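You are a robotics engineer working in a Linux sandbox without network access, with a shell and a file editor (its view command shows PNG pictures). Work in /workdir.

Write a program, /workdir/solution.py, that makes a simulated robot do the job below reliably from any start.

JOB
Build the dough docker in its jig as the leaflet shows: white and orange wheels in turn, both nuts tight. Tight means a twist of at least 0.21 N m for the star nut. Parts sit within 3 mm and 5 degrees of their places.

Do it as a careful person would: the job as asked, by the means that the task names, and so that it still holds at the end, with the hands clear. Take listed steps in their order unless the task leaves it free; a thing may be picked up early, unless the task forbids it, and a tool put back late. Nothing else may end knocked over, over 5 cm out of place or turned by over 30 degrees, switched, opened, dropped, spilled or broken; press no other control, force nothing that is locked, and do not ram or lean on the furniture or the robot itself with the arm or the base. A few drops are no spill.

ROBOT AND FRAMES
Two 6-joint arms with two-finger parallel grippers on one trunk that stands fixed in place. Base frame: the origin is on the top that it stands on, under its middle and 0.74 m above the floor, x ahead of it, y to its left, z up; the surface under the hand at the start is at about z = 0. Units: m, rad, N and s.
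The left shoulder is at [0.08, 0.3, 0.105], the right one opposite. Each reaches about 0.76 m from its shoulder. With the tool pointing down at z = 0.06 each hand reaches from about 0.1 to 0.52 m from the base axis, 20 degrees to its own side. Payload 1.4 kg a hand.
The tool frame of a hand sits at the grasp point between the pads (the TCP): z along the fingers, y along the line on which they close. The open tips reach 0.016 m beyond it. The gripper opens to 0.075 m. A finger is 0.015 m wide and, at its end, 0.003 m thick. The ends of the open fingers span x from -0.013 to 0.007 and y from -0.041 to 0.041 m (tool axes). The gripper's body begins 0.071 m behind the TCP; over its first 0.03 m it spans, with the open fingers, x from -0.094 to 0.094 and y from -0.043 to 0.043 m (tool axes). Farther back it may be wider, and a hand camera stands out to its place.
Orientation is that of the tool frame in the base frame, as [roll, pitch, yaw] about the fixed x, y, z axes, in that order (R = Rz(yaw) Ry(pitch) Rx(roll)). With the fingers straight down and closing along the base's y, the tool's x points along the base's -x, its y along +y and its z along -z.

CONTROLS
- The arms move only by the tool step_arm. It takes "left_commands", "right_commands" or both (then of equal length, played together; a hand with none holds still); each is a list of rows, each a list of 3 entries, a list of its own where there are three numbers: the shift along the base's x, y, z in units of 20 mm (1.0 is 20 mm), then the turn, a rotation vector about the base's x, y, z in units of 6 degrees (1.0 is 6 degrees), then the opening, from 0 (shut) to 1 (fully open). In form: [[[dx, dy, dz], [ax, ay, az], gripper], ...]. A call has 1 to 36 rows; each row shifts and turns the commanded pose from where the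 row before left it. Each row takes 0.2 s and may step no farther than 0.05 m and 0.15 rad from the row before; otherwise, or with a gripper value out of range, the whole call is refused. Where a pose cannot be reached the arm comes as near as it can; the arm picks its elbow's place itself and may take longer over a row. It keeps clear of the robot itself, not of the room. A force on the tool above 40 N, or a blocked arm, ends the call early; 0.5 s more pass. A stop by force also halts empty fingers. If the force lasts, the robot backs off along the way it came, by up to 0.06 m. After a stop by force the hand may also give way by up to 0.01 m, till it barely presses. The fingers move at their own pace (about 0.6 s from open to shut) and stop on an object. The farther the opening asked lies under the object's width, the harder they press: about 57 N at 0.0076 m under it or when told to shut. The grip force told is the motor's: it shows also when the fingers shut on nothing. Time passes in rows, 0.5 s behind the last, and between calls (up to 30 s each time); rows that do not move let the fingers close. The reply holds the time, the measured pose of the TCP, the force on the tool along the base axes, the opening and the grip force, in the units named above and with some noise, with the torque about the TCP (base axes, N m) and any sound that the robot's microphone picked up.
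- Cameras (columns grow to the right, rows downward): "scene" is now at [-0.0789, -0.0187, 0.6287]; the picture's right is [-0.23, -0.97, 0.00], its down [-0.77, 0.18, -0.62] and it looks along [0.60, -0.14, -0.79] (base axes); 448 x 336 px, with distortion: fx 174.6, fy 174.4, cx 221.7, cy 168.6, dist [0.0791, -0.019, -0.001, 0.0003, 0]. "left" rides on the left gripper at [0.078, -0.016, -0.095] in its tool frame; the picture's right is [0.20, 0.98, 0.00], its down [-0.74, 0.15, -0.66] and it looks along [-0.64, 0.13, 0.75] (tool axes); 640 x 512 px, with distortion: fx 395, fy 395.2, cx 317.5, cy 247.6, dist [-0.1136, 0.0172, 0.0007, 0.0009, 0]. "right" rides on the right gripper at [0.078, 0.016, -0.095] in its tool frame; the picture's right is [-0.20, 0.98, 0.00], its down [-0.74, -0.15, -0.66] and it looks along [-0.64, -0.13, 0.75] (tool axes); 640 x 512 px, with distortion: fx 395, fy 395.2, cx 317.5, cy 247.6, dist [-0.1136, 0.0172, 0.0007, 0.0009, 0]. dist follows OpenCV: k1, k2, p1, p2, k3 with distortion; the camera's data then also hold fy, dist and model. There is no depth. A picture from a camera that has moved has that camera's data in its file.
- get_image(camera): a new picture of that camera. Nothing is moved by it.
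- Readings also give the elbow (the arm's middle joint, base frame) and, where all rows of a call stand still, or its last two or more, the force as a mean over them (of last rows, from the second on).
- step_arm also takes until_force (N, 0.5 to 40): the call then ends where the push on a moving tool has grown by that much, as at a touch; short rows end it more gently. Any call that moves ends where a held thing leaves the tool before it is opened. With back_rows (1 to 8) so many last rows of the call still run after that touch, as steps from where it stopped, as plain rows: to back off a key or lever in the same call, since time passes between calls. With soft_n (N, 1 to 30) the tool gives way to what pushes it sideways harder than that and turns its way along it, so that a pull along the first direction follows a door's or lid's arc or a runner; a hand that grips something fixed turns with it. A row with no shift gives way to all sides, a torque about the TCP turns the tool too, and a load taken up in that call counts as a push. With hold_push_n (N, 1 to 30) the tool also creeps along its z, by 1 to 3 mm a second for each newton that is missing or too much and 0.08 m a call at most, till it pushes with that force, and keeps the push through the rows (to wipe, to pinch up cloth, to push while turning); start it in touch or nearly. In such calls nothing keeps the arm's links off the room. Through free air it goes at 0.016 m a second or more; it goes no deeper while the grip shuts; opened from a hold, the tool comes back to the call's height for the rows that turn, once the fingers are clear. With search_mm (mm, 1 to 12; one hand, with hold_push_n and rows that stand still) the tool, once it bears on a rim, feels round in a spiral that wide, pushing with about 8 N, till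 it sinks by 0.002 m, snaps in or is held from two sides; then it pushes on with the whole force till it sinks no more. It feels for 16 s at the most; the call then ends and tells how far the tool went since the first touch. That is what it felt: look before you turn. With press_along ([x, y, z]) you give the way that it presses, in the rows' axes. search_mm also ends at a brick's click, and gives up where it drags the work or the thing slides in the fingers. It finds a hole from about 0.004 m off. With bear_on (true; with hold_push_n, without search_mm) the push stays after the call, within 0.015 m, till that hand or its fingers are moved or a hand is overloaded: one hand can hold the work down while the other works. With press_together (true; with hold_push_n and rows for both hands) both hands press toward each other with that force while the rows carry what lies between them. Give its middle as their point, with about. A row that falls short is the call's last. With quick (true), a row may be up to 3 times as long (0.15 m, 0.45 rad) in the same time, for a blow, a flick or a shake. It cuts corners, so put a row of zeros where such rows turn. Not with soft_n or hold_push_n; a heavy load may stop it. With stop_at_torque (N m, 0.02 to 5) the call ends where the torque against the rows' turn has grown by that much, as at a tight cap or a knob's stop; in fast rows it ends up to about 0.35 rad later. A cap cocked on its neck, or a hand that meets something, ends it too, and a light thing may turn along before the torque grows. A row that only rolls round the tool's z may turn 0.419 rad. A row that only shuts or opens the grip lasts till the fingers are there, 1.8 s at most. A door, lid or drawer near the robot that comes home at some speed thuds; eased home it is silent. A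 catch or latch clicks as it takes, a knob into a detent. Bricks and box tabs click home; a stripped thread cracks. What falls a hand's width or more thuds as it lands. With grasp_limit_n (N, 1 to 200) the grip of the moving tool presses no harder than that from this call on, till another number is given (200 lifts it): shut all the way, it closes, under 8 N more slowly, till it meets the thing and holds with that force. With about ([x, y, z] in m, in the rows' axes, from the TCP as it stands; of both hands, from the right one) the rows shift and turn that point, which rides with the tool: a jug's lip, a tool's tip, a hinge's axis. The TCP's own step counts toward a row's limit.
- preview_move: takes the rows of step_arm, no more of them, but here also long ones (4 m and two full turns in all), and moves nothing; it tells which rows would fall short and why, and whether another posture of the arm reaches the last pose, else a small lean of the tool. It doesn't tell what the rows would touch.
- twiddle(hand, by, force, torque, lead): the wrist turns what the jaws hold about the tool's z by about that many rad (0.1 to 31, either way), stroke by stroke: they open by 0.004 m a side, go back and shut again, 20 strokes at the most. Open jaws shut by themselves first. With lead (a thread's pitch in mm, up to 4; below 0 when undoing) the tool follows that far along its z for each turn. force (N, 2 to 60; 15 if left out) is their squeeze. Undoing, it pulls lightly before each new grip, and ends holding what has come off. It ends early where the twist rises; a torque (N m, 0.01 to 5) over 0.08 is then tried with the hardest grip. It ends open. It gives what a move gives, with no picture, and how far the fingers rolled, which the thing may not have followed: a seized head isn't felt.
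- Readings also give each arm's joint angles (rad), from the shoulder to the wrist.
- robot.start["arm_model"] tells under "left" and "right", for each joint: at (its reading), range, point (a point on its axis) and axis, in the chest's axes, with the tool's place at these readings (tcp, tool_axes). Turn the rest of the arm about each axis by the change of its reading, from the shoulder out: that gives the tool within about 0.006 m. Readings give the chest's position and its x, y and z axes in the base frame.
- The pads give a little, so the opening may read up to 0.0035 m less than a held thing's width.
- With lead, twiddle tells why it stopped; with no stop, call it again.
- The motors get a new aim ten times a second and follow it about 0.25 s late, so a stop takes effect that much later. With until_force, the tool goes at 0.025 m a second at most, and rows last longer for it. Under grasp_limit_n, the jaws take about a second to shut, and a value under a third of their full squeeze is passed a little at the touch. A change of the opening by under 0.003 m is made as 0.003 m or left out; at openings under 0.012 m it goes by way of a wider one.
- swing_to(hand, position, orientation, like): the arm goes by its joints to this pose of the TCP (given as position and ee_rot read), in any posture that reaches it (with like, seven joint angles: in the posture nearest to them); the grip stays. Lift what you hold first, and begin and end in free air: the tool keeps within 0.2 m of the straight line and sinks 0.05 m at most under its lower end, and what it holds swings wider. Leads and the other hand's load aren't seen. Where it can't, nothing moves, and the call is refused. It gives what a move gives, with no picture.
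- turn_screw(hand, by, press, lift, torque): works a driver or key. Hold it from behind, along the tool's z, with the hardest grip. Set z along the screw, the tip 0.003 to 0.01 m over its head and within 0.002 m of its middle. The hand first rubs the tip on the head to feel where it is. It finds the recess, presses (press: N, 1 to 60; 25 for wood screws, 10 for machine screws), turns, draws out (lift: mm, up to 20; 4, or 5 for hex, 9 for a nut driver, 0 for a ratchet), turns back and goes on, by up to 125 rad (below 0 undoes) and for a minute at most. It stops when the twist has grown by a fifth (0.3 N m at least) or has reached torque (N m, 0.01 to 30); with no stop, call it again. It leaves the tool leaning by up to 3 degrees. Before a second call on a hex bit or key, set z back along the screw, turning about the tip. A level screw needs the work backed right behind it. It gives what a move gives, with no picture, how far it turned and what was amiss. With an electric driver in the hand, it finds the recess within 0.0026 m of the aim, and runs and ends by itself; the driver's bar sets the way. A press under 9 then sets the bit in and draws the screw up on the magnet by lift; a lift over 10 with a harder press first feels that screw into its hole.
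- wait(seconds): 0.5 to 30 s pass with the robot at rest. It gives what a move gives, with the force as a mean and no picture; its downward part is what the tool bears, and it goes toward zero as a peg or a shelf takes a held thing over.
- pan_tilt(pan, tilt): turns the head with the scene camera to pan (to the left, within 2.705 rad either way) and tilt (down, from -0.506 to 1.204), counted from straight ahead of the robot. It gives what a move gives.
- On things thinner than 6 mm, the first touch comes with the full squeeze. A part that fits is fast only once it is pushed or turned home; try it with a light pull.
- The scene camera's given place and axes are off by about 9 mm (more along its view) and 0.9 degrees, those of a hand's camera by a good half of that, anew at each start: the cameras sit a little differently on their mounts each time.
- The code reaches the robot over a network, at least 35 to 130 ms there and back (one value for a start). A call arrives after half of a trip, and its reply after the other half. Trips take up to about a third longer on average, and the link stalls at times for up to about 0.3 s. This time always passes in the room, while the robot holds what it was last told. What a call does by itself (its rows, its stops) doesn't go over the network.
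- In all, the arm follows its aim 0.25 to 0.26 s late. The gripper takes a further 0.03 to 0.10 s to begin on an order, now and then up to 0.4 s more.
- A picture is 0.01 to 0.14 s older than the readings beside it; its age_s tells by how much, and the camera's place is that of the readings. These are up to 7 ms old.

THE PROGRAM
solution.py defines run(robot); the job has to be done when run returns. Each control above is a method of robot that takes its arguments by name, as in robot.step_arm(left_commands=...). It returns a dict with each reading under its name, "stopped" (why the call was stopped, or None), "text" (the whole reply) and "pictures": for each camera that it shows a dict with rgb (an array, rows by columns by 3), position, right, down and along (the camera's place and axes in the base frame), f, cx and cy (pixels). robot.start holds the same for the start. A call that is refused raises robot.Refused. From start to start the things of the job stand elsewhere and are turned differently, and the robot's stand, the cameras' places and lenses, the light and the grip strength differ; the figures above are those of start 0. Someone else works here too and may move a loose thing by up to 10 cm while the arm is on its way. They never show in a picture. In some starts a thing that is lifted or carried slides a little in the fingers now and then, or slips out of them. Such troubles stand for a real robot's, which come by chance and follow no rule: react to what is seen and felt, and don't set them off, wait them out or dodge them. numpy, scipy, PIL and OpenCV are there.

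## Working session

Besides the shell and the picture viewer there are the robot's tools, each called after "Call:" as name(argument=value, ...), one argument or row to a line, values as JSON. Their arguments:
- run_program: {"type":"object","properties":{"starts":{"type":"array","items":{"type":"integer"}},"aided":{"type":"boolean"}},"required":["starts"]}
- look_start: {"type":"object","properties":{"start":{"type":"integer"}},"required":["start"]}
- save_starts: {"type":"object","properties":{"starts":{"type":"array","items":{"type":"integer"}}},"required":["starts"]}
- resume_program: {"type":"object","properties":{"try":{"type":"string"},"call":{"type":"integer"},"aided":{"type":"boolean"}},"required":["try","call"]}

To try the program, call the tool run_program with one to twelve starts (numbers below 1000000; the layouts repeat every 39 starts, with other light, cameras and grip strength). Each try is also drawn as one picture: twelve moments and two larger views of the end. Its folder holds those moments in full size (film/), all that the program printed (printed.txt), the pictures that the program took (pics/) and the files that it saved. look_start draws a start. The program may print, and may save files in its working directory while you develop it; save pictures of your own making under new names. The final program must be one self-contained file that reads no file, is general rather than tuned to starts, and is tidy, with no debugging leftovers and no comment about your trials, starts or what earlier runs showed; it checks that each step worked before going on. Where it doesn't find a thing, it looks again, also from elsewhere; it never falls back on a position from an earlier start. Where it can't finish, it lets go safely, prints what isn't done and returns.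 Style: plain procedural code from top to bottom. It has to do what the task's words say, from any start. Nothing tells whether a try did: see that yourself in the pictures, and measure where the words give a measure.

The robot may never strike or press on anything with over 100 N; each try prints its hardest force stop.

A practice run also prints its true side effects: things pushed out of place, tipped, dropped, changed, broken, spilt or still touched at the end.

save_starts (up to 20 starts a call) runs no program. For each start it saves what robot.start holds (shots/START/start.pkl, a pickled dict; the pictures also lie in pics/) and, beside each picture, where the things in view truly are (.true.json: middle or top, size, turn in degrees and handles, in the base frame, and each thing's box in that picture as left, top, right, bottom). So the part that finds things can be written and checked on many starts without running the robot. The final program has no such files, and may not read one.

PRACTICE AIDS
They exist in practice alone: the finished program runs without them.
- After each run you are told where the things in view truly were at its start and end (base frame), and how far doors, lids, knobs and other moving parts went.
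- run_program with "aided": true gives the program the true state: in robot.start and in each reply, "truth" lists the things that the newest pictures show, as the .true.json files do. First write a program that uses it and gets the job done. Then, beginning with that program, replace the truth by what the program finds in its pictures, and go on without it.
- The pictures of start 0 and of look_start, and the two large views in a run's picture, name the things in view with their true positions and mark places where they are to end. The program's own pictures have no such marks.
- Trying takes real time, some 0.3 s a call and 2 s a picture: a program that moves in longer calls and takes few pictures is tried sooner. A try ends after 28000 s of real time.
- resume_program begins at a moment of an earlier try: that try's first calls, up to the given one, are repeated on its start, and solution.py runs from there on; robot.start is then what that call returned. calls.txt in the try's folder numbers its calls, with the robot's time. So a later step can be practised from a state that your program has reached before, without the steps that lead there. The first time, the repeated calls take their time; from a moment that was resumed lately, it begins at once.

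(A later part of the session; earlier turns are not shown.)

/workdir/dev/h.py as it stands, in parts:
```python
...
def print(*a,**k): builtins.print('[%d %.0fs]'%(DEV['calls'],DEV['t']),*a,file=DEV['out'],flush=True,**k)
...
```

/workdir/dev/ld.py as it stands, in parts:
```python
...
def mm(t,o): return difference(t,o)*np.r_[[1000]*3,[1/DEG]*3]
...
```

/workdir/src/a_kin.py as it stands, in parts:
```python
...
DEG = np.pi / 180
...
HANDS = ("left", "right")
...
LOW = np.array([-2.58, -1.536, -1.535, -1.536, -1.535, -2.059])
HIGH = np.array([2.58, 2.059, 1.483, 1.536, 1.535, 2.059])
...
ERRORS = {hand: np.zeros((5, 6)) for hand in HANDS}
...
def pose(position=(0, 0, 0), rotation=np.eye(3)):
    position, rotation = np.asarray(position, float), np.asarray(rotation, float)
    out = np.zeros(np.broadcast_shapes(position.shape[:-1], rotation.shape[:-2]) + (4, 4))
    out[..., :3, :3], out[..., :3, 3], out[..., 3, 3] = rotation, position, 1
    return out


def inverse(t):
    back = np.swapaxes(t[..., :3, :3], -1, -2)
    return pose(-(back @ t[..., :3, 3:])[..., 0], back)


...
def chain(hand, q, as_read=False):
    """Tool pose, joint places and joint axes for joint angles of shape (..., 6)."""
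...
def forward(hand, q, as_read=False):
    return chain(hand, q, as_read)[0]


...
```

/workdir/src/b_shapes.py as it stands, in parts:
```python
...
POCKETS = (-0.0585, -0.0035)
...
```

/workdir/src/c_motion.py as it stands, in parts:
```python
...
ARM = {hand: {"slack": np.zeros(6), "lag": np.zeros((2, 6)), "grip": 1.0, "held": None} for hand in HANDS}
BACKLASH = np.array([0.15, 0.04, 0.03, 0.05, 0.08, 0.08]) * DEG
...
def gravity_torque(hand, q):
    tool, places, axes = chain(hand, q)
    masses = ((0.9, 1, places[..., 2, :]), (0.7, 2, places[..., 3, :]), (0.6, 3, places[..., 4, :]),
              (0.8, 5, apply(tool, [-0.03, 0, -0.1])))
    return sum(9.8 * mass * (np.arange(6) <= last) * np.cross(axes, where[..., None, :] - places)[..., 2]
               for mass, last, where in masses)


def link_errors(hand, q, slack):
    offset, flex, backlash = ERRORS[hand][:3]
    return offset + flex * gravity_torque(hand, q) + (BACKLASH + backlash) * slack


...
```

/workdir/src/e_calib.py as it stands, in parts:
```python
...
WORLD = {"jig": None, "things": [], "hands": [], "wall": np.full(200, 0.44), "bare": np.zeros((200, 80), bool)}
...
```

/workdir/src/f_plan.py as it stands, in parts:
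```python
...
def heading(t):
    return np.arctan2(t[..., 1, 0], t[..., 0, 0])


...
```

```bash
cd /workdir && cut -c1-200 runs/022_start33/log.txt | head -330
```

```text
[53 145s]     rack wood [339. 160.  35.] [  0.4    2.52 -23.  ]
[53 145s]     bolt None [281. 175.  83.] [ 0.04  1.45 -0.  ]
[53 145s]     bolt None [324. 164.  83.] [ 0.81  2.   -0.  ]
[53 145s]     handle blue [433. 137.  78.] [-0.4   3.26  2.  ]
[53 145s]     wheel white [202. 431.  11.] [-0.4   1.63  0.  ]
[53 145s]     wheel white [402. 575.  11.] [-2.3   2.12  0.  ]
[53 145s]     wheel white [139. 531.  11.] [-2.33  1.27  0.  ]
[53 145s]     wheel orange [302. 571.  11.] [-1.88  2.56  0.  ]
[53 145s]     wheel orange [337. 695.  11.] [-2.67  3.46  0.  ]
[53 145s]     side arm blue [294. 305.   4.] [-1.01  1.55  0.  ]
[53 145s]     side arm blue [466. 287.   4.] [-0.03  2.92  0.  ]
[53 145s]     nut black [230. 343.   8.] [0.86 0.86 0.  ]
[53 145s]     nut black [186. 211.   8.] [-0.23  1.44  0.  ]
[53 145s] left off [-0.02  0.56 -0.09 -0.27  1.37 -2.26] [1.86 0.19 0.5  0.14 0.04 0.47] flex [ 0.   -0.03 -0.03 -0.39 -0.18  0.01] bl [ 0.04 -0.   -0.06 -0.02 -0.04 -0.01] mount [-1.16 -1.86 -2.49] [
[53 145s] right off [0. 0. 0. 0. 0. 0.] [2. 2. 2. 2. 2. 2.] flex [0. 0. 0. 0. 0. 0.] bl [0. 0. 0. 0. 0. 0.] mount [0. 0. 0.] [4. 4. 4.] [0. 0. 0.] foot [0. 0. 0.] [0. 0.]
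[53 145s] jig [371.82 432.13] 0.40188224618162793 [2. 1. 2. 6. 2. 3. 4. 6. 7. 1. 2.]
[53 145s] checkpoint
[53 145s] STEP bolt None 0 cost 0.7 left (np.float64(-0.0), np.float64(16.0))
[56 155s] located bolt (0.73, array([ 0.  ,  0.02,  0.3 ,  0.18,  0.57, -0.  ]))
[60 163s] at grip [-0.4  -1.09 -0.18  0.36  0.1  -0.05]
[63 166s] in hand 0.76 0.76 [ 0.2  -0.31  1.16 -0.36 -0.47  2.02]
[66 173s] in hand 0.81 0.81 [-0.25 -0.15  0.53 -0.12  0.18 -1.1 ]
[66 173s] pocket 0.90725476 [1.42 1.05 0.51 0.   0.   0.  ]
[71 184s] bolt in [-2.35  0.51  9.11  0.44 -0.71  0.2 ] [ 2.    1.2   6.   -0.08  0.16  0.04]
[74 188s] in hand 0.79 0.79 [-0.07 -0.01  0.03  0.    0.05 -0.03]
[74 188s] pocket 0.8804129 [1.72 1.16 0.53 0.   0.   0.  ]
[80 204s] bolt in [-0.23  1.51  9.44  0.69 -0.74  0.25] [2.9  0.7  5.4  0.   0.19 0.08]
[83 207s] in hand 0.80 0.80 [ 0.29  0.05 -0.37  0.05 -0.34  0.19]
[83 207s] pocket 0.8801493 [1.15 0.86 0.63 0.   0.   0.  ]
[88 219s] bolt in [-0.57 -0.49  1.31 -0.   -0.   -0.1 ] [2.6  0.4  2.6  0.   0.06 0.03]
[92 230s] inspect bolt 1 [0.7  1.42 0.24]
[95 245s] inspect bolt 2 [0.16 1.1  0.24]
[95 245s] lean 2 [0.16 1.09 0.23]
[95 245s] checkpoint
[95 245s] STEP bolt None 0 cost 0.6 left (np.float64(-31.0), np.float64(16.0))
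[98 252s] located bolt (0.62, array([ 0.02, -0.03, -0.06,  0.69,  0.62, -0.  ]))
[103 263s] at grip [ 0.18 -0.22 -0.36  0.02  0.26  0.17]
[106 266s] in hand 0.64 0.64 [ 0.34 -0.28  0.97 -0.38 -0.02 -1.15]
[109 275s] in hand 0.68 0.68 [ 0.06 -0.13 -0.13 -0.08  0.22 -0.22]
[109 275s] pocket 0.7311948 [ 1.22 -1.44  0.62  0.    0.    0.  ]
[114 288s] bolt in [ 0.15  1.44  0.44  0.01 -0.05  0.06] [ 1.6   1.6   2.7  -0.08  0.08 -0.03]
[118 299s] inspect bolt 1 [0.35 0.48 0.42]
[120 304s] inspect bolt 2 [-0.16  0.48  0.86]
[120 304s] lean 2 [-0.21  1.09  0.66]
[120 304s] lean 2 [-0.14  0.47  0.79]
[120 304s] checkpoint
[120 304s] STEP side arm blue 0 cost 4.7 left (np.float64(-0.0), np.float64(24.0))
[123 312s] located side arm (0.84, array([ 0.48, -1.26,  1.05,  0.08, -0.18,  0.21]))
[126 317s] at grip [ 0.06 -0.04 -0.47 -0.34  0.14  0.1 ]
[129 320s] in hand 0.81 0.81 [ 0.6   0.48 -0.41  0.08 -0.45 -0.26]
[132 328s] in hand 0.82 0.82 [-0.5  -0.15  0.26  0.03  0.37  0.03]
[132 328s] tips []
[136 334s] over [ 0.11 -0.38  2.2  -0.38  0.22 -0.39] ('true along/across', array([-0.5 ,  0.98]), 'z', np.float64(-0.3))
[137 336s] entered [ 0.02  0.56 -7.32  0.04  0.11  0.16] [ 2.1   1.3   2.1  -0.07  0.05 -0.05]
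[142 352s] inspect side arm None
[144 356s] inspect side arm (0.89, array([ 0.38,  0.87,  2.23, -0.85, -0.14,  0.9 ]))
[144 356s] lean 2 [0.02 0.72 0.98]
[144 356s] lean 2 [-0.37  4.24  5.37]
[144 356s] checkpoint
[144 356s] STEP wheel white 0 cost 2.5 left (np.float64(-0.0), np.float64(27.0))
[147 366s] located wheel (0.73, array([ 0.98,  0.12,  0.98,  0.02, -0.19,  0.16]))
[152 374s] at grip [ 0.77  0.26 -0.39 -0.06  0.05 -0.01]
[155 376s] in hand 0.16 0.65 [ 2.58  0.35  2.03  0.25 -0.65 -0.12]
[158 383s] in hand 0.69 0.69 [ 0.16  0.07 -0.07  0.1  -0.08 -0.06]
[158 383s] tips [[ 0.86 -0.3   0.53]]
[164 392s] over [-0.72  0.17  2.21  0.13  0.42  0.1 ] ('true along/across', array([-0.07,  0.01]), 'z', np.float64(-0.8))
[165 395s] entered [-0.66 -0.16 -6.3   0.04  0.12 -0.02] [ 2.1   1.6   1.9  -0.04  0.05  0.01]
[170 411s] inspect wheel (0.95, array([-1.36,  1.4 ,  2.54,  0.37,  0.05, 35.79]))
[172 417s] inspect wheel (0.94, array([ 0.33,  0.44,  2.66,  0.07, -0.07, 35.57]))
[172 417s] lean 2 [0.26 0.3  1.16]
[172 417s] lean 2 [0.04 0.91 1.03]
[172 417s] checkpoint
[172 417s] STEP wheel orange 0 cost 1.4 left (np.float64(35.0), np.float64(27.0))
[175 426s] located wheel (0.83, array([ 1.27, -1.72,  1.01,  0.08,  0.04, -0.22]))
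[181 436s] at grip [ 1.53 -0.24  0.09  0.15  0.26 -0.07]
[184 439s] in hand 0.90 0.90 [-0.28  0.29  0.5   0.21 -0.28 -0.17]
[187 444s] in hand 0.88 0.88 [-0.04 -0.01  0.03  0.04 -0.13 -0.03]
[187 444s] tips [[ 0.74 -0.17  0.54]]
[193 454s] over [ 0.1  -0.15  3.07 -0.1   0.08 -0.01] ('true along/across', array([-0.62, -0.83]), 'z', np.float64(-0.8))
[194 456s] entered [-0.91  0.17 -5.93  0.21  0.15  0.05] [ 1.7   2.4   2.1  -0.08  0.05 -0.05]
[199 472s] inspect wheel (0.79, array([ 0.46,  0.77,  0.08, -0.17,  0.05,  1.42]))
[201 478s] inspect wheel (0.84, array([0.49, 0.71, 0.24, 0.36, 0.18, 1.01]))
[201 478s] lean 2 [0.13 1.07 0.8 ]
[201 478s] lean 2 [-0.21  1.45  0.7 ]
[201 478s] checkpoint
[201 478s] STEP wheel white 0 cost 0.7 left (np.float64(-0.0), np.float64(22.0))
[204 486s] located wheel (0.7, array([ 0.75, -0.14,  1.45, -0.06, -0.23, -0.08]))
[208 492s] at grip [-0.5   0.13  0.03  0.14  0.21  0.04]
[211 495s] in hand 0.66 0.66 [ 0.53  0.53 -0.23  0.23 -0.22  0.34]
[214 502s] in hand 0.66 0.66 [-0.64 -0.17  0.34  0.15  0.29 -0.21]
[214 502s] tips [[ 1.32 -1.47  1.2 ]]
[218 509s] over [-0.28  0.48  3.15 -0.05  0.14  0.53] ('true along/across', array([-0.02, -0.02]), 'z', np.float64(-1.5))
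[219 511s] entered [ 0.58  0.06 -6.35  0.07 -0.03  0.05] [ 1.2   1.6   1.3  -0.06  0.05  0.03]
[225 529s] inspect wheel (0.7, array([0.1 , 0.13, 1.12, 0.45, 0.03, 0.02]))
[228 545s] inspect wheel (0.78, array([-0.53, -0.13,  2.18,  0.09,  0.08,  0.33]))
[228 545s] lean 1 [ 1.25 -1.36  0.73]
[228 545s] lean 2 [ 0.9  -0.13  1.07]
[228 545s] checkpoint
[228 545s] STEP wheel orange 0 cost 0.6 left (np.float64(71.0), np.float64(22.0))
[231 553s] located wheel (0.8, array([ 0.83, -1.51,  1.05,  0.19,  0.18, -0.04]))
[234 558s] at grip [0.6  0.44 0.15 0.23 0.   0.28]
[237 561s] in hand 0.88 0.88 [-0.69 -0.72 -0.08  0.27 -0.07 -0.85]
[240 568s] in hand 0.88 0.88 [-0.04  0.06  0.03  0.11 -0.07  0.11]
[240 568s] tips [[-0.47  1.72  1.03]]
[246 576s] over [ 0.06  0.15  3.5  -0.58 -0.14  0.  ] ('true along/across', array([-0.1 , -0.07]), 'z', np.float64(-0.5))
[247 579s] entered [-0.96  0.38 -6.03  0.    0.24  0.07] [ 1.3   1.    0.6  -0.06  0.07 -0.05]
[253 595s] inspect wheel (0.83, array([ -0.11,   0.03,  -0.02,  -0.02,   0.3 , -34.17]))
[256 611s] inspect wheel (0.86, array([  0.64,  -2.8 ,  -0.19,  -0.03,   0.22, -34.34]))
[256 611s] lean 2 [ 0.43 -0.94  1.21]
[256 611s] lean 2 [ 0.17 -0.71  1.09]
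[256 611s] checkpoint
[256 611s] STEP wheel white 0 cost 0.6 left (np.float64(71.0), np.float64(22.0))
[259 621s] located wheel (0.72, array([-1.08,  1.02,  1.44,  0.3 , -0.15,  0.05]))
[262 626s] at grip [-0.28  0.06 -0.13 -0.1  -0.03  0.35]
[265 629s] in hand 0.67 0.67 [-0.36  0.33 -0.56  0.19  0.16  0.26]
[268 635s] in hand 0.72 0.72 [-0.01 -0.25  0.13 -0.07  0.04 -0.07]
[268 635s] tips [[0.32 0.95 0.99]]
[271 639s] over [-0.02 -0.62  3.35  0.   -0.03  0.08] ('true along/across', array([-0.59, -0.82]), 'z', np.float64(-1.3))
[272 642s] entered [-1.17  0.24 -5.98  0.15  0.01 -0.03] [ 3.   -0.1   2.3  -0.02  0.02  0.06]
[277 656s] inspect wheel (0.75, array([ -0.47,   0.61,   1.49,  -0.39,   0.1 , -35.77]))
[280 672s] inspect wheel (0.74, array([  0.26,  -0.4 ,  -1.42,   0.26,   0.92, -36.2 ]))
[280 672s] lean 2 [ 1.24 -2.16 -0.63]
[280 672s] lean 2 [ 1.96 -1.68 -1.27]
[280 672s] checkpoint
[280 672s] STEP handle blue 0 cost 1.5 left (np.float64(14.0), np.float64(35.0))
[284 685s] located handle (0.86, array([ 2.77,  0.5 ,  0.  ,  0.7 ,  1.1 , -0.08]))
[287 690s] at grip [-0.19 -0.03  0.74 -0.34  0.01  0.07]
[290 694s] in hand 0.91 0.91 [-0.53  0.51  0.21  0.16 -0.15 -0.16]
[293 701s] in hand 0.89 0.89 [ 0.31 -0.01 -0.12 -0.06 -0.06 -0.12]
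[293 701s] tips []
[297 706s] over [ 0.13  0.12  3.69 -0.16  0.44  0.11] ('true along/across', array([ 0.28, -1.81]), 'z', np.float64(-1.2))
[298 708s] entered [-1.58  0.03 -8.64 -0.06  0.39  0.14] [ 2.2   1.1   1.4  -0.04  0.07  0.02]
[303 727s] inspect handle (0.81, array([-0.18, -0.84,  1.25,  0.54, -0.45,  0.27]))
[305 731s] inspect handle (0.82, array([-1.02,  0.19,  2.43,  0.48,  0.24,  0.51]))
[305 731s] lean 2 [ 0.75 -0.8   1.66]
[305 731s] lean 2 [ 0.37 -0.92  1.6 ]
[305 731s] checkpoint
[305 731s] STEP side arm blue 0 cost 0.5 left (np.float64(-0.0), np.float64(24.0))
[309 743s] located side arm (0.83, array([-0.09,  0.13, -0.1 ,  0.07, -0.14,  0.07]))
[314 752s] at grip [ 0.13 -0.59 -0.16  0.6  -0.23 -0.27]
[317 755s] in hand 0.71 0.71 [ 0.31  0.22  0.69  0.1  -0.47  0.21]
[320 765s] in hand 0.81 0.81 [-0.34 -0.16  0.08 -0.31  0.14 -0.17]
[320 765s] tips [[0.67 0.98 0.88]]
[325 772s] over [-0.09  0.2   3.36 -0.11  0.28 -0.21] ('true along/across', array([0.48, 1.99]), 'z', np.float64(-1.4))
[326 774s] entered [-1.33  1.1  -6.87 -0.09  0.03  0.24] [ 2.8   1.7   1.3  -0.03  0.02 -0.02]
[331 788s] inspect side arm (0.78, array([-0.15, -0.61, -0.44,  0.38, -1.4 , -0.03]))
[334 804s] inspect side arm (0.8, array([-0.33, -1.01, -1.15, -0.32, -1.76,  0.36]))
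[334 804s] lean 2 [ 0.27 -0.51  0.86]
[334 804s] lean 2 [ 0.34 -0.46  0.59]
[334 804s] checkpoint
[334 804s] STEP nut black 0 cost 1.0 left (np.float64(-91.0), np.float64(22.0))
[362 858s] STEP nut black 1 cost 1.3 left (np.float64(-91.0), np.float64(22.0))
[366 874s] located nut (0.96, array([-0.46, -2.37,  0.72, -0.01,  0.  , -1.1 ]))
[372 884s] at grip [ 0.79  1.12 -1.12 -0.11  0.04 -0.3 ]
[375 886s] in hand 0.92 0.92 [ 0.4   0.36 -0.04 -0.6  -0.14  1.2 ]
[378 894s] in hand 0.90 0.90 [ 0.01  0.46  0.3   0.12  0.04 -0.03]
[378 894s] tips [[0.01 0.93 0.73]]
[384 904s] over [-0.4  -0.    3.64  0.04  0.01 -0.07] ('true along/across', array([-1.36, -0.39]), 'z', np.float64(-1.3))
[385 907s] entered [ 0.31 -0.36 -6.78 -0.26 -0.06  0.04] [ 3.2   1.    2.3  -0.02  0.09 -0.02]
[390 918s] inspect nut (0.94, array([ -0.13,  -0.63,   0.45,   0.34,   0.39, 120.36]))
[393 935s] inspect nut (0.93, array([ -0.1 ,  -0.71,  -0.08,  -0.16,   0.36, 119.61]))
[393 935s] lean 2 [-0.07 -0.9   0.83]
[393 935s] lean 0 [0. 0. 0.]
[393 935s] checkpoint
[393 935s] strokes 2.4823109327890074 left 80.0 29.999999999999996
[404 964s] stroke 0.04 0.03 0.0315 8.7
[408 975s] stroke 0.04 0.03 0.0315 9.9
[412 986s] stroke 0.06 0.03 0.0315 10.6
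[416 997s] stroke 0.06 0.03 0.0315 10.6
[420 1009s] stroke 0.05 0.03 0.0315 10.8
[424 1020s] stroke 0.04 0.03 0.0313 10.3
[428 1031s] stroke 0.06 0.03 0.0313 9.4
[432 1042s] stroke 0.07 0.03 0.0313 10.0
[436 1053s] stroke 0.01 0.03 0.0311 10.9
[440 1064s] stroke 0.03 0.03 0.0311 8.8
[444 1074s] stroke 0.02 0.03 0.0311 10.0
[448 1086s] stroke 0.00 0.03 0.0309 10.3
[452 1097s] stroke 0.00 0.03 0.0309 10.3
[456 1108s] stroke 0.01 0.03 0.0307 8.9
[460 1119s] stroke 0.04 0.03 0.0307 10.4
[464 1130s] stroke 0.06 0.03 0.0307 10.7
[468 1141s] stroke 0.00 0.03 0.0307 9.8
[472 1153s] stroke 0.03 0.03 0.0304 10.6
[476 1164s] stroke 0.02 0.03 0.0307 11.5
[480 1175s] stroke 0.07 0.03 0.0311 11.8
[484 1186s] stroke 0.07 0.03 0.0311 11.0
[488 1197s] stroke 0.08 0.03 0.0311 10.4
[492 1208s] stroke 0.11 0.03 0.0311 9.9
[496 1219s] stroke 0.11 0.03 0.0311 12.5
[500 1230s] !! stopped in row 16 (left hand): the held thing left the tool; the commanded pose is now the measured one
[500 1230s] !! stopped stopped in row 16 (left hand): the held thing left the tool; the commanded pose is now the measured one
[500 1230s] cut short: stopped in row 16 (left hand): the held thing left the tool; the commanded pose is now the measured one
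[501 1231s] stroke -0.01 0.03 0.0 29.8
[505 1242s] stroke 0.07 0.03 0.0313 10.2
[509 1254s] stroke 0.15 0.03 0.0315 13.0
[511 1255s] nut (np.float32(0.7439589), array([  1.  ,   0.34,   0.29,  -1.88,   1.95, 170.45]))
[514 1260s]   firm 17 0.42 0.0309
[519 1271s] inspect nut (0.91, array([  0.81,   0.01,   0.75,   0.07,  -0.  , 170.23]))
[522 1288s] inspect nut (0.89, array([  0.8 ,  -0.11,  -0.09,  -0.52,   1.21, 171.01]))
[522 1288s] lean 2 [0.23 0.2  1.17]
[522 1288s] lean 0 [0. 0. 0.]
[522 1288s] checkpoint
[522 1288s] STEP nut black 0 cost 1.0 left (np.float64(-150.0), np.float64(22.0))
[550 1343s] STEP nut black 1 cost 1.6 left (np.float64(-150.0), np.float64(22.0))
[554 1361s] located nut (0.96, array([-0.39,  0.05,  1.06, -0.01, -0.01, -0.95]))
[558 1367s] at grip [ 0.02 -0.33 -0.21  0.25 -0.04 -0.17]
[561 1371s] in hand 0.90 0.90 [-0.3  -0.6  -0.52 -0.27  0.31  0.53]
[565 1381s] in hand 0.91 0.91 [ 0.03  0.02  0.07 -0.1   0.16  0.48]
[565 1381s] tips [[0.39 0.33 0.61]]
[570 1388s] over [ 0.28 -0.27  2.59 -0.14 -0.35  0.14] ('true along/across', array([-0.9 ,  0.52]), 'z', np.float64(-1.3))
[571 1390s] entered [-0.73 -0.78 -6.11 -0.08 -0.29 -0.24] [2.6  0.2  2.   0.   0.03 0.05]
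[575 1401s] inspect nut (0.9, array([ -0.08,  -0.55,   0.78,   0.45,  -0.03, 179.16]))
[578 1419s] inspect nut (0.94, array([ -0.61,  -0.51,  -0.12,   0.03,   0.36, 179.44]))
[578 1419s] lean 0 [0. 0. 0.]
[578 1419s] lean 0 [0. 0. 0.]
[578 1419s] checkpoint
[578 1419s] strokes 2.5312993432708475 left 90.0 29.999999999999996
[589 1450s] stroke -0.03 0.06 0.0315 9.3
[593 1461s] stroke -0.00 0.06 0.0315 9.8
[597 1472s] stroke 0.00 0.06 0.0315 13.3
[601 1482s] stroke -0.03 0.06 0.0315 10.9
[605 1493s] stroke 0.00 0.06 0.0313 10.3
[609 1504s] stroke 0.03 0.06 0.0313 10.7
[613 1514s] stroke -0.01 0.06 0.0311 9.8
[617 1525s] stroke 0.02 0.06 0.0311 9.9
[621 1536s] stroke -0.00 0.06 0.0309 9.5
[625 1547s] stroke -0.00 0.06 0.0307 10.3
[629 1557s] stroke -0.04 0.06 0.0307 10.6
[633 1568s] stroke 0.00 0.06 0.0307 10.3
[637 1579s] stroke -0.04 0.06 0.0307 10.7
[641 1590s] stroke 0.00 0.06 0.0307 10.9
[645 1601s] stroke 0.02 0.06 0.0309 9.7
[649 1611s] stroke -0.01 0.06 0.0307 10.0
[653 1622s] stroke -0.01 0.06 0.0309 11.0
[657 1633s] stroke -0.01 0.06 0.0309 11.1
[661 1644s] stroke 0.02 0.06 0.0309 11.0
[665 1654s] stroke 0.17 0.06 0.0309 11.7
[667 1655s] nut (np.float32(0.6901122), array([  -1.52,    1.42,    1.73,    1.15,   -0.76, -163.74]))
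[670 1661s]   firm 43 0.15 0.0307
[671 1662s]   firm 39 0.15 0.0307
[672 1663s]   firm 35 0.21 0.0307
[673 1664s]   firm 31 0.20 0.0307
[674 1666s]   firm 27 0.10 0.0307
[675 1667s]   firm 23 0.17 0.0307
[676 1668s]   firm 19 0.15 0.0307
[677 1669s]   firm 15 0.23 0.0307
[678 1670s]   firm 11 0.27 0.0307
[679 1672s]   firm 7 0.26 0.0307
[680 1673s]   firm 3 0.27 0.0307
[681 1674s]   firm -1 0.27 0.0307
[682 1675s]   firm -5 0.29 0.0307
[683 1676s]   firm -9 0.28 0.0307
[684 1678s]   firm -13 0.29 0.0307
[685 1679s]   firm -17 0.29 0.0307
[686 1680s]   firm -21 0.24 0.0307
[687 1681s]   firm -25 0.27 0.0307
[688 1682s]   firm -29 0.30 0.0307
[690 1683s] nut (np.float32(0.7567328), array([   0.11,    0.47,    0.95,    3.21,   -1.34, -170.6 ]))
[693 1689s]   firm 36 0.30 0.0309
[694 1690s]   firm 32 0.32 0.0309
[695 1691s]   firm 28 0.29 0.0309
[696 1692s]   firm 24 0.29 0.0309
[697 1694s]   firm 20 0.30 0.0309
[698 1695s]   firm 16 0.32 0.0309
[699 1696s]   firm 12 0.35 0.0309
[700 1697s]   firm 8 0.33 0.0309
[701 1698s]   firm 4 0.32 0.0309
[702 1700s]   firm -0 0.35 0.0309
[703 1701s]   firm -4 0.36 0.0309
[704 1702s]   firm -8 0.35 0.0309
[705 1703s]   firm -12 0.36 0.0309
[706 1704s]   firm -16 0.56 0.0309
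[712 1718s] inspect nut (0.91, array([  -0.51,    0.5 ,    0.04,   -0.44,   -0.43, -161.06]))
[715 1733s] inspect nut (0.86, array([  -0.33,    0.06,    0.31,    0.15,    0.39, -160.92]))
[715 1733s] lean 0 [0. 0. 0.]
[715 1733s] lean 0 [0. 0. 0.]
[715 1733s] strokes 2.4823109327890074 left 80.0 29.999999999999996
[723 1751s] nut (np.float32(0.7766401), array([  2.47,  -0.41,   0.31,  -2.12,   0.96, 169.7 ]))
[726 1756s]   firm 16 0.51 0.0309
[731 1768s] inspect nut (0.86, array([  0.26,   0.04,   0.15,  -0.32,  -0.32, 170.9 ]))
[734 1785s] inspect nut (0.87, array([  0.81,  -0.64,   0.02,  -0.55,   1.14, 170.77]))
[734 1785s] lean 0 [0. 0. 0.]
[734 1785s] lean 0 [0. 0. 0.]
[734 1785s] True
[735 1793s] checkpoint
```

View /workdir/runs/022_start33/film.png

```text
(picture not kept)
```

```bash
cd /workdir && ls -l --time-style=full-iso runs/022_start33 | grep -v "v_0" | awk '{print $5,$7,$9}' | head -40; ls -l --time-style=full-iso runs/022_start34 | grep -v "v_0" | awk '{print $5,$7,$9}'; cut -c1-220 runs/022_start34/log.txt | head -120; df -h . | tail -1
```

```text
  
15726 00:00:00.000000000 calls.txt
105688 04:35:53.034850845 ck_120.pkl
106014 04:36:34.828346750 ck_144.pkl
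106346 04:37:26.447643327 ck_172.pkl
106671 04:38:18.301369646 ck_201.pkl
106991 04:39:15.380587284 ck_228.pkl
107334 04:40:08.559396184 ck_256.pkl
107807 04:41:04.456494372 ck_280.pkl
107956 04:42:29.448600767 ck_305.pkl
108292 04:43:32.987790529 ck_334.pkl
108645 04:45:13.295066791 ck_393.pkl
108766 05:00:59.852956361 ck_522.pkl
105204 04:33:43.495479496 ck_53.pkl
108976 05:02:34.899139766 ck_578.pkl
109091 05:15:35.429727583 ck_735.pkl
105374 04:35:03.134985959 ck_95.pkl
4096 05:16:04.948433376 film
1493015 00:00:00.000000000 film.png
386687 05:15:36.276751932 lags.pkl
123272176 05:15:36.272432328 log.pkl
16813 05:15:35.429727583 log.txt
12288 05:15:32.000852127 pics
44 05:15:36.280432329 printed.txt
87320 04:31:57.640880675 solution.py
  
16027 00:00:00.000000000 calls.txt
141636 04:36:15.284346036 ck_127.pkl
141515 04:51:17.399934168 ck_743.pkl
4096 04:51:53.456380326 film
1480482 00:00:00.000000000 film.png
376528 04:51:19.688417422 lags.pkl
271192296 04:51:19.684379091 log.pkl
4392 04:51:17.400379008 log.txt
20480 04:51:00.434966949 pics
44 04:51:19.688417422 printed.txt
87320 04:31:56.823777934 solution.py
[113 333s]     rack wood [ 351. -213.   35.] [ -4.53   0.39 -23.  ]
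[113 333s]     bolt None [ 291. -214.   83.] [-4.51 -0.05 -0.  ]
[113 333s]     bolt None [ 336. -213.   83.] [-4.52  0.03 -0.  ]
[113 333s]     handle blue [ 448. -213.   78.] [-5.73  2.68  2.  ]
[113 333s]     wheel white [261. 249.  11.] [-6.25  1.62  0.  ]
[113 333s]     wheel white [461. -61.  11.] [-5.12  0.38  0.  ]
[113 333s]     wheel white [192.  16.  11.] [-6.42 -0.29  0.  ]
[113 333s]     wheel orange [439. 147.  11.] [-3.56  4.17  0.  ]
[113 333s]     wheel orange [207. 117.  11.] [-6.74  0.28  0.  ]
[113 333s]     side arm blue [327. -81.   4.] [-4.59 -2.06  0.  ]
[113 333s]     side arm blue [ 154. -152.    4.] [-6.32  0.13  0.  ]
[113 333s]     nut black [183. 210.   8.] [-6.77  6.13  0.  ]
[113 333s]     nut black [223. -63.   8.] [-6.17  1.56  0.  ]
[113 333s] left off [-0.3   0.47 -0.04  1.25  1.85 -3.95] [0.13 0.27 0.4  0.13 0.05 0.48] flex [ 0.01 -0.04  0.02 -0.53 -0.48 -0.01] bl [ 0.03  0.01 -0.05  0.01 -0.03 -0.04] mount [-0.03  5.25 -2.28] [1.03 0.53 0.64] [ 0
[113 333s] right off [-0.41 -0.03  0.33  0.39  1.73 -3.66] [0.12 0.28 0.49 0.14 0.05 0.48] flex [ 0.   -0.07 -0.01 -0.47 -0.37  0.  ] bl [ 0.02 -0.02 -0.02  0.01 -0.02 -0.03] mount [3.39 4.92 1.43] [1.01 0.54 0.66] [ 0.2
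[113 333s] jig [368.39  30.73] 0.20137080708109314 [4. 4. 1. 1. 5. 3. 3. 3. 3. 3. 5. 1. 3. 2. 2. 8. 2. 2. 5. 5. 7. 1. 4. 3. 3. 5. 1. 2.]
[113 333s] move aside side arm [ 0.32 -0.08] 0.2320343417423656 left [0.32 0.38]
[117 350s] located side arm (0.81, array([-1.87, -0.86,  0.89, -0.04,  0.33, -0.23]))
[120 355s] at grip [ 1.1  -0.18 -0.28 -0.09 -0.09 -0.07]
[123 358s] in hand 0.78 0.78 [ 0.36  0.01 -0.41 -0.13 -0.86 -0.25]
[127 371s] checkpoint
[127 371s] STEP bolt None 0 cost 1.0 right (np.float64(14.0), np.float64(16.0))
[131 380s] located bolt (0.66, array([ 0.02,  0.01,  0.3 , -0.05,  1.24,  0.  ]))
[135 388s] at grip [-0.31  0.07 -0.06  0.2  -0.05 -0.08]
[138 391s] in hand 0.77 0.77 [ 0.45 -0.51  1.41 -0.14 -0.58  0.03]
[141 398s] in hand 0.69 0.69 [-0.4  -0.28  0.85 -0.19 -0.71  1.07]
[141 398s] pocket 0.8598104 [0.7  0.32 1.7  0.   0.   0.  ]
[147 414s] bolt in [-1.82  1.61  6.94  0.89 -0.31  0.56] [ 0.1   0.2  10.4  -0.15  0.19  0.05]
[150 417s] in hand 0.71 0.71 [-1.41 -0.61  0.74 -0.33  0.01  0.13]
[150 417s] pocket 0.82378167 [-0.05  0.88  0.3   0.    0.    0.  ]
[156 432s] bolt in [-1.58  3.99  8.95  1.33 -0.39  0.54] [-1.   -0.5   8.9  -0.16  0.26  0.01]
[159 436s] in hand 0.71 0.71 [-1.13 -0.2   0.23 -0.11  0.49 -0.11]
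[159 436s] pocket 0.8706387 [0.05 0.42 0.31 0.   0.   0.  ]
[165 449s] bolt in [-0.64  0.08  2.06  0.14 -0.2   0.54] [-0.9  -1.    5.6  -0.06  0.13  0.03]
[166 450s] lean 0 [0. 0. 0.]
[224 558s] STEP bolt None 1 cost 0.8 right (np.float64(44.0), np.float64(16.0))
[229 577s] located bolt (0.66, array([ 0.05, -0.  ,  0.27, -0.42,  0.84, -0.  ]))
[234 587s] at grip [-0.77 -0.01  0.22  0.03 -0.18 -0.1 ]
[237 590s] in hand 0.60 0.60 [ 0.49  0.11  1.92  0.1  -0.31  0.48]
[240 597s] in hand 0.71 0.71 [-0.15 -0.57  0.34 -0.13 -0.3   0.2 ]
[240 597s] pocket 0.694368 [-1.04  2.52  0.22  0.    0.    0.  ]
[246 612s] bolt in [-5.74 -9.15 11.89 -0.57  0.06 -0.06] [ 3.2   0.9   7.8  -0.23  0.09  0.02]
[249 616s] in hand 0.66 0.66 [-0.63 -0.44  0.57  0.05 -0.11  0.38]
[249 616s] pocket 0.70807755 [-1.57  3.38  0.17  0.    0.    0.  ]
[255 632s] bolt in [-1.34 -2.15 12.    0.55 -0.75  0.09] [ 4.    0.6   6.   -0.22  0.01  0.  ]
[258 635s] in hand 0.48 0.65 [-13.48 -12.91   1.76  -7.41   7.99   1.74]
[258 635s] pocket 0.71642756 [-0.36  3.32  0.67  0.    0.    0.  ]
[264 652s] bolt in [-7.07  3.92  9.8   1.27  0.17  0.59] [ 0.1   3.6   5.6  -0.02  0.23  0.01]
[267 655s] in hand 0.53 0.58 [-6.45 -6.06  0.81 -3.41  3.38 -1.36]
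[267 655s] pocket 0.529423 [-0.36  3.32  0.67  0.    0.    0.  ]
[273 671s] bolt in [-5.04  4.02  9.91  1.14 -0.11  0.41] [ 1.    3.4   5.9  -0.18  0.53 -0.03]
[390 891s] STEP bolt None 2 cost 1.2 right (np.float64(14.0), np.float64(16.0))
[395 913s] located bolt None
[507 1121s] STEP bolt None 3 cost 1.4 right (np.float64(44.0), np.float64(16.0))
[512 1143s] located bolt None
[624 1352s] STEP bolt None 4 cost 1.4 right (np.float64(14.0), np.float64(16.0))
[629 1374s] located bolt None
[743 1602s] checkpoint
/dev/vda        252G  3.3G   78G   4% /
```

View /workdir/runs/022_start34/film.png

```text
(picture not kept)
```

```bash
cd /workdir && cat > dev/t34.py <<'E'
exec(open('/workdir/dev/ld.py').read())
run,ck,a,b=sys.argv[1],int(sys.argv[2]),int(sys.argv[3]),int(sys.argv[4])
arm,w,vs,_,_=pickle.load(open(f'/workdir/runs/{run}/ck_{ck}.pkl','rb')); WORLD.update(w)
for h in HANDS: ARM[h].update(arm[h]); ERRORS[h][:]=arm[h]['errors']
L=pickle.load(open(f'/workdir/runs/{run}/lags.pkl','rb'))
k=int(sys.argv[5]); bolt=[t for t in WORLD['things'] if 'in hand' in t and t['kind']=='bolt'][k]; seat=WORLD['jig']@pose([POCKETS[1-int(sys.argv[6])],0,0.01])
print(bolt['in hand'])
for c,h,m0,cmd,m,f in L:
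    if a<=c<=b:
        slack=np.clip((m-cmd[-1])/BACKLASH,-1,1)
        P=lambda m:forward(h,m+link_errors(h,m,slack))@bolt['in hand']
        d=mm(seat,P(m)); z=(inverse(seat)@P(m))[:3,2]
        print(c,len(cmd),'pos',d[:3],'lean',z[:2]/DEG,'yaw %.1f'%((heading(inverse(seat)@P(m))/DEG+45)%90-45),'cmd',mm(seat,P(cmd[-1]))[:3],'lag',(cmd[-1]-m)/DEG,'F',f[:3])
E
python3 dev/t34.py 022_start33 95 64 89 0 0; grep -n "" runs/022_start33/calls.txt | sed -n 64,72p
```

```text
[[-0.96  0.02 -0.27  0.03]
 [ 0.02  1.   -0.    0.  ]
 [ 0.27 -0.01 -0.96  0.1 ]
 [ 0.    0.    0.    1.  ]]
64 19 pos [-4.49 -0.77 24.61] lean [0.4  0.01] yaw -1.2 cmd [-0.73 -0.64 24.04] lag [ 0.52  1.36 -1.51  0.64 -1.08  0.51] F [-2.8 -1.7 -2.7]
65 6 pos [-5.12  0.36 17.54] lean [ 4.41 -3.74] yaw -0.6 cmd [-4.15  2.34 16.22] lag [-0.53  1.18 -1.06  0.49  1.14 -0.57] F [-4.1  0.1 -2.5]
67 4 pos [-3.2   1.46 11.03] lean [ 4.21 -4.19] yaw 0.2 cmd [0.51 6.32 8.14] lag [ 0.02 -0.2   1.01 -1.87  0.86 -0.54] F [1.2 0.5 0.2]
68 4 pos [ 0.49  2.78 11.09] lean [ 3.56 -4.26] yaw 0.2 cmd [7.62 5.63 5.59] lag [-0.05  1.19 -0.19 -1.4   0.19 -0.17] F [-1.8 -0.3 -0.6]
69 6 pos [-2.35  3.82  9.21] lean [ 3.92 -4.2 ] yaw 0.5 cmd [-1.5   8.98 -5.02] lag [-0.14  1.36  1.66 -2.41  0.98  0.85] F [ 0.9 -0.6  8. ]
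70 12 pos [-1.22  1.74  8.94] lean [ 4.26 -5.06] yaw 0.6 cmd [ 4.98 -0.94 -6.26] lag [-0.64  1.96  0.99 -2.39  0.08 -0.83] F [-2.2  0.7  3.8]
71 14 pos [-0.98  1.49  9.68] lean [-1.02 -0.5 ] yaw 0.4 cmd [6.63 3.08 2.94] lag [ 0.39  0.19  1.46 -2.75 -1.02  0.82] F [2.  1.2 6. ]
72 5 pos [-4.5   0.07 14.69] lean [-0.38 -0.28] yaw 0.4 cmd [-0.26  2.26 21.77] lag [ 0.1  -0.17 -1.31  0.53 -0.07  0.05] F [-1.5 -0.7 -1.7]
73 6 pos [-4.85  4.08 17.05] lean [ 4.14 -4.16] yaw 0.2 cmd [-3.68  5.2  15.97] lag [-0.51  1.35 -1.35  0.73  1.01 -0.82] F [-4.  -0.2 -1.6]
75 7 pos [-3.62  5.41 11.26] lean [ 4.62 -3.94] yaw 0.2 cmd [4.97 6.61 5.29] lag [-0.14  1.19 -0.14 -1.65  0.08 -1.05] F [-1.7 -0.4 -0.2]
76 7 pos [-2.66  5.11 11.24] lean [ 4.49 -4.07] yaw 0.3 cmd [ 7.88  7.5  12.98] lag [-0.01 -0.08 -0.24 -1.6  -0.06 -0.79] F [-0.2 -0.4 -0.5]
77 7 pos [-1.9   5.76 11.39] lean [ 4.34 -3.96] yaw 0.4 cmd [ 8.1   9.13 13.27] lag [-0.08 -0.28  0.01 -1.72  0.08 -0.07] F [ 0.6  1.2 -1.3]
78 6 pos [-3.32  6.3   9.55] lean [ 3.54 -4.38] yaw 0.5 cmd [ 0.95 11.99  8.92] lag [-0.08 -0.73  1.21 -2.05  0.96 -0.05] F [3.3 0.3 2.9]
79 15 pos [2.01 3.08 9.42] lean [ 3.74 -5.28] yaw 0.6 cmd [17.66  3.21  2.98] lag [-0.63  2.03 -1.03 -2.    0.03 -0.82] F [-4.2  0.   1.7]
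80 14 pos [1.05 2.41 9.25] lean [-0.96 -0.69] yaw 0.4 cmd [7.14 3.26 2.54] lag [ 0.56 -0.16  1.86 -2.77 -1.29  0.96] F [2.9 0.7 5.4]
81 5 pos [-0.92  1.14 14.41] lean [-0.62 -0.66] yaw 0.4 cmd [ 2.81  3.2  22.26] lag [ 0.16 -0.11 -1.57  0.86 -0.13  0.09] F [-0.7 -0.8 -3.7]
82 6 pos [-0.95  1.52 17.2 ] lean [ 3.8  -4.02] yaw 0.3 cmd [-0.46  2.97 15.7 ] lag [-0.6   1.51 -1.44  0.89  1.24 -0.8 ] F [-3.7 -1.2 -2.5]
84 7 pos [-0.56  3.15 11.68] lean [ 4.58 -4.1 ] yaw 0.0 cmd [6.72 5.47 5.34] lag [-0.09  1.16 -0.01 -1.51 -0.06  0.56] F [-2.2 -0.4 -0.7]
85 4 pos [-0.18  1.45 11.64] lean [ 4.56 -3.95] yaw 0.2 cmd [ 1.09  1.25 13.17] lag [ 0.03 -0.13 -0.19 -0.03  0.02 -0.72] F [ 0.   0.4 -1.5]
86 6 pos [-1.42  2.17  9.35] lean [ 4.3  -4.34] yaw 0.2 cmd [4.41 6.42 9.59] lag [-0.44 -1.24  1.66 -2.43  0.82  0.84] F [3.  1.7 3.2]
87 11 pos [0.35 0.48 5.63] lean [ 4.46 -4.73] yaw 0.2 cmd [ 6.   -4.92 -6.78] lag [-0.63  1.7   0.62 -1.73 -0.43 -0.93] F [-0.8  1.6  0.7]
88 14 pos [0.2  0.21 1.92] lean [0.06 0.03] yaw -0.1 cmd [6.39 2.91 2.99] lag [ 0.55 -1.22  1.4  -2.19 -0.86  0.68] F [2.6 0.4 2.6]
64:64 171.4 s step_arm
65:65 173.2 s step_arm
66:66 173.3 s get_image
67:67 174.8 s step_arm
68:68 176.2 s step_arm
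69:69 178.0 s step_arm
70:70 181.0 s step_arm
71:71 184.4 s step_arm
72:72 186.0 s step_arm
```

```bash
cd /workdir && cat dev/x_bolt2.py; cat runs/01[1-4]_start33/log.txt | grep -v "^\[.*checkpoint" | cut -c1-170 | tail -50
```

```text
def main(robot):
    restore('/workdir/runs/014_start33/ck_62.pkl'); take_readings(robot.start); h='left'; b=ARM[h]['held']; seat=seat_of(0)
    seat,_=choose_turn(h,seat); top=raised(seat,0.006+0.008)
    print(travel(robot,h,backward(h,top@inverse(b['in hand']))))
    v=look(robot,h); locate_in_hand(v); print(truth('bolt'),apply(tool_pose(h)@b['in hand'],[0,0,.075])*1000)
    f=sight_jig(v); print('jig',f and f['score'], WORLD['jig'][:2,3]*1000)
    seat=seat_of(0); seat,_=choose_turn(h,seat)
    now=lambda: mm(seat,tool_pose(h)@b['in hand'])
    for ex,ey in ((0,0),(1.5,1.5),(-1.5,1.5),(-1.5,-1.5),(1.5,-1.5),(0,0)):
        d=np.array([1,1,0])/2**.5
        def at(off,z,lean): return seat@pose(np.array([ex,ey,0])/1000+d*off/1000+z/1000*Z, rotmat(np.cross(Z,d)*lean*DEG))@inverse(b['in hand'])
        slide(robot,h,at(-3.5,10,6),0.004,True)
        settle(robot,h,at(-3.5,8,6),b['in hand'][:3,3],(.7,.7,1),2); print('err',ex,ey,'over',now())
        slide(robot,h,at(-3.5,3,6),0.002); print('  touch',now(),feel(h))
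        slide(robot,h,at(3.5,2,6),0.001); print('  slid',now(),feel(h))
        slide(robot,h,at(0,-2,0),0.001); print('  in',now(),feel(h))
        v=look(robot,h); locate_in_hand(v); print(truth('bolt'),now())
        slide(robot,h,raised(tool_pose(h),0.012),0.003)
[53 0s] {'stopped': None, 'text': 'every row is in reach', 'every row is in reach': ''}
[54 0s] {'stopped': None, 'text': 'left hand would fall short: row 1 (row 1: joint 4 at its end (1 is at the shoulder); short by 0.732 m and 0.0 rad; no clear posture rea
[55 0s] {'stopped': None, 'text': 'left hand would fall short: row 1 (row 1: joint 4 at its end (1 is at the shoulder); short by 0.311 m and 0.0 rad; no clear posture rea
[55 0s] [239.72 418.97 282.7 ]
[56 142s] 0.127 -69 -28 0.003 every row is in reach
[57 142s] 0.152 32 14 0.034 every row is in reach
[58 142s] 0.086 109 2 0.019 left hand would fall short: row 1 (row 1: the arm would meet the robot's body; short by 0.034 m and 0.524 rad; no clear posture reaches the la
[59 142s] 0.073 -113 10 0.040 left hand would fall short: row 1 (row 1: the arm would meet the robot's body; short by 0.035 m and 0.506 rad; no clear posture reaches the 
[60 142s] 0.132 -33 -22 0.044 every row is in reach
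[61 142s] 0.098 -4 23 0.056 left hand would fall short: row 1 (row 1: the arm would meet the robot's body; short by 0.059 m and 0.244 rad; no clear posture reaches the la
[62 142s] 0.121 -53 6 0.022 every row is in reach
[63 142s] 0.150 -82 7 0.007 every row is in reach
[64 142s] 0.141 -78 23 0.005 every row is in reach
[65 142s] 0.084 -15 18 0.015 left hand would fall short: row 1 (row 1: the arm would meet the robot's body; short by 0.085 m and 0.279 rad; no clear posture reaches the l
[66 142s] 0.106 -90 -25 0.036 every row is in reach
[52 0s] 0.9575732896569796 left -0.0 27.999999999999993
[55 143s] located bolt [-0.    0.04  0.09 -0.22  0.07 -0.  ] [282.04 175.31   8.09]
[58 149s] at grip [-0.42  0.06  0.28 -0.21  0.23  0.33]
[60 150s] width 6.8999999999999995 [-0.9  -0.11  0.48 -0.26  0.14  0.44]
[62 152s] in hand (np.float32(0.7), 128, array([ 1.36,  1.54,  1.04,  0.79, -0.67,  0.36]))
[62 152s] True [(array([279., 175., 112.]), -104.0, 0), (array([324., 164.,  83.]), -104.0, 0), (array([339., 160.,  35.]), -104.0, 0)] [280.99 175.85 112.96]
[63 157s] True
[64 157s] in hand (np.float32(0.78), 131, array([-0.21, -0.04,  0.55,  0.1 , -0.51,  0.  ]))
[64 157s] [(array([369., 430.,  98.]), -91.0, 1), (array([339., 160.,  35.]), -104.0, 0)] [368.1  431.67 100.28]
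[68 166s] [-0.   -0.11  7.11 -0.32  0.45 -0.26]
[69 166s] in hand (np.float32(0.73), 121, array([ 0.33,  0.11, -0.1 ,  0.09, -0.57, -0.32]))
[69 166s] [ 0.28 -0.17  6.95 -0.3  -0.13 -0.6 ]
[70 168s] [ 1.18  0.34  6.96  0.28 -0.3   0.08] [ 1.4   0.7   7.7  -0.01  0.2  -0.02]
[71 168s] [(array([370., 430.,  92.]), -90.0, 1), (array([339., 160.,  35.]), -104.0, 0)]
```

```bash
cd /workdir && cat > dev/t35.py <<'E'
exec(open('/workdir/dev/ld.py').read())
for run in ('022_start33','022_start34'):
    L=pickle.load(open(f'/workdir/runs/{run}/lags.pkl','rb'))
    for hand in HANDS:
        A=[];T=[];G=[]
        for c,h,m0,cmd,m,f in L:
            if h!=hand: continue
            tool,places,axes=chain(h,m,True)
            J=np.c_[np.cross(axes,tool[:3,3]-places),axes]
            A.append(np.clip(cmd[-1],LOW,HIGH)-m); T.append(J@f); G.append(gravity_torque(h,m))
        A,T,G=map(np.array,(A,T,G))
        if len(A)<30: continue
        for j in range(6):
            M=np.c_[A[:,j],G[:,j],np.ones(len(A))]; x=np.linalg.lstsq(M,-T[:,j],rcond=None)[0]
            print(run,hand,j,x,'rms %.3f'%np.std(M@x+T[:,j]),len(A))
E
python3 dev/t35.py; ps aux --sort=-rss | head -5 | cut -c1-200; free -m
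```

```text
022_start33 left 0 [19.03  0.    0.04] rms 0.288 425
022_start33 left 1 [-1.33 -0.   -0.01] rms 0.408 425
022_start33 left 2 [37.59 -0.11 -0.78] rms 0.490 425
022_start33 left 3 [-11.71  -0.26  -0.33] rms 0.450 425
022_start33 left 4 [-2.97 -0.04  0.  ] rms 0.134 425
022_start33 left 5 [ 5.89 -0.64  0.01] rms 0.075 425
022_start34 left 0 [26.8   0.   -0.04] rms 0.368 166
022_start34 left 1 [-8.   -0.   -0.12] rms 0.321 166
022_start34 left 2 [30.66  0.2   1.25] rms 0.365 166
022_start34 left 3 [-13.7   -0.03  -0.2 ] rms 0.359 166
022_start34 left 4 [0.01 0.23 0.02] rms 0.133 166
022_start34 left 5 [ 1.62  1.73 -0.01] rms 0.093 166
022_start34 right 0 [20.75  0.   -0.07] rms 0.360 229
022_start34 right 1 [-4.73 -0.09 -0.38] rms 0.886 229
022_start34 right 2 [34.05 -0.    0.46] rms 0.748 229
022_start34 right 3 [-5.09 -0.26 -0.24] rms 0.662 229
022_start34 right 4 [ 4.72 -0.09  0.02] rms 0.173 229
022_start34 right 5 [ 4.93  0.57 -0.02] rms 0.097 229
USER       PID %CPU %MEM    VSZ   RSS TTY      STAT START   TIME COMMAND
root         1  0.2  0.3  65300 13404 ?        S<Ll 01:41   0:34 /process_api --firecracker-init --addr 0.0.0.0:2024 --max-ws-buffer-size 32768 --block-local-connections --log-vsock-port 5002 --contro
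agent      450  0.0  0.1   6136  5184 ?        Ss   01:41   0:00 bash /dev/fd/3
agent     5283  0.0  0.1   7112  4232 ?        R    05:44   0:00 ps aux --sort=-rss
               total        used        free      shared  buff/cache   available
Mem:            3984         353        3567          13         287        3630
Swap:              0           0           0
```

```bash
cd /workdir && cat > dev/t35.py <<'E'
exec(open('/workdir/dev/ld.py').read())
for run in ('022_start33','022_start34'):
    L=pickle.load(open(f'/workdir/runs/{run}/lags.pkl','rb'))
    for hand in HANDS:
        A=[];T=[]
        for c,h,m0,cmd,m,f in L:
            if h!=hand or c>390 and run.endswith('33'): continue
            tool,places,axes=chain(h,m,True)
            J=np.c_[np.cross(axes,tool[:3,3]-places),axes]
            if np.linalg.cond(J)>60: continue
            A.append(-np.linalg.inv(J)*(np.clip(cmd[-1],LOW,HIGH)-m)); T.append(f)
        A,T=map(np.array,(A,T))
        if len(A)<30: continue
        for s in (slice(0,3),slice(3,6)):
            M=A[:,s].reshape(-1,6); y=T[:,s].ravel(); x=np.linalg.lstsq(M,y,rcond=None)[0]
            print(run,hand,s.start,x,'rms %.3f of %.3f'%(np.std(M@x-y),np.std(y)),len(A))
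E
python3 dev/t35.py
```

```text
022_start33 left 0 [12.91 14.35 16.38  0.35 -1.26 -0.74] rms 0.912 of 1.659 234
022_start33 left 3 [-0.79  0.08  0.53  0.97  1.99  0.02] rms 0.033 of 0.044 234
022_start34 left 0 [ 8.86 13.15  5.38  4.07  2.54 -2.07] rms 0.976 of 1.620 166
022_start34 left 3 [-2.57  0.05 -0.38  1.38  2.23  0.8 ] rms 0.028 of 0.043 166
022_start34 right 0 [11.33  8.84  1.99  9.46 -6.45  0.97] rms 1.854 of 2.339 227
022_start34 right 3 [-2.82 -1.25  0.37  0.96  2.23  1.4 ] rms 0.052 of 0.066 227
```

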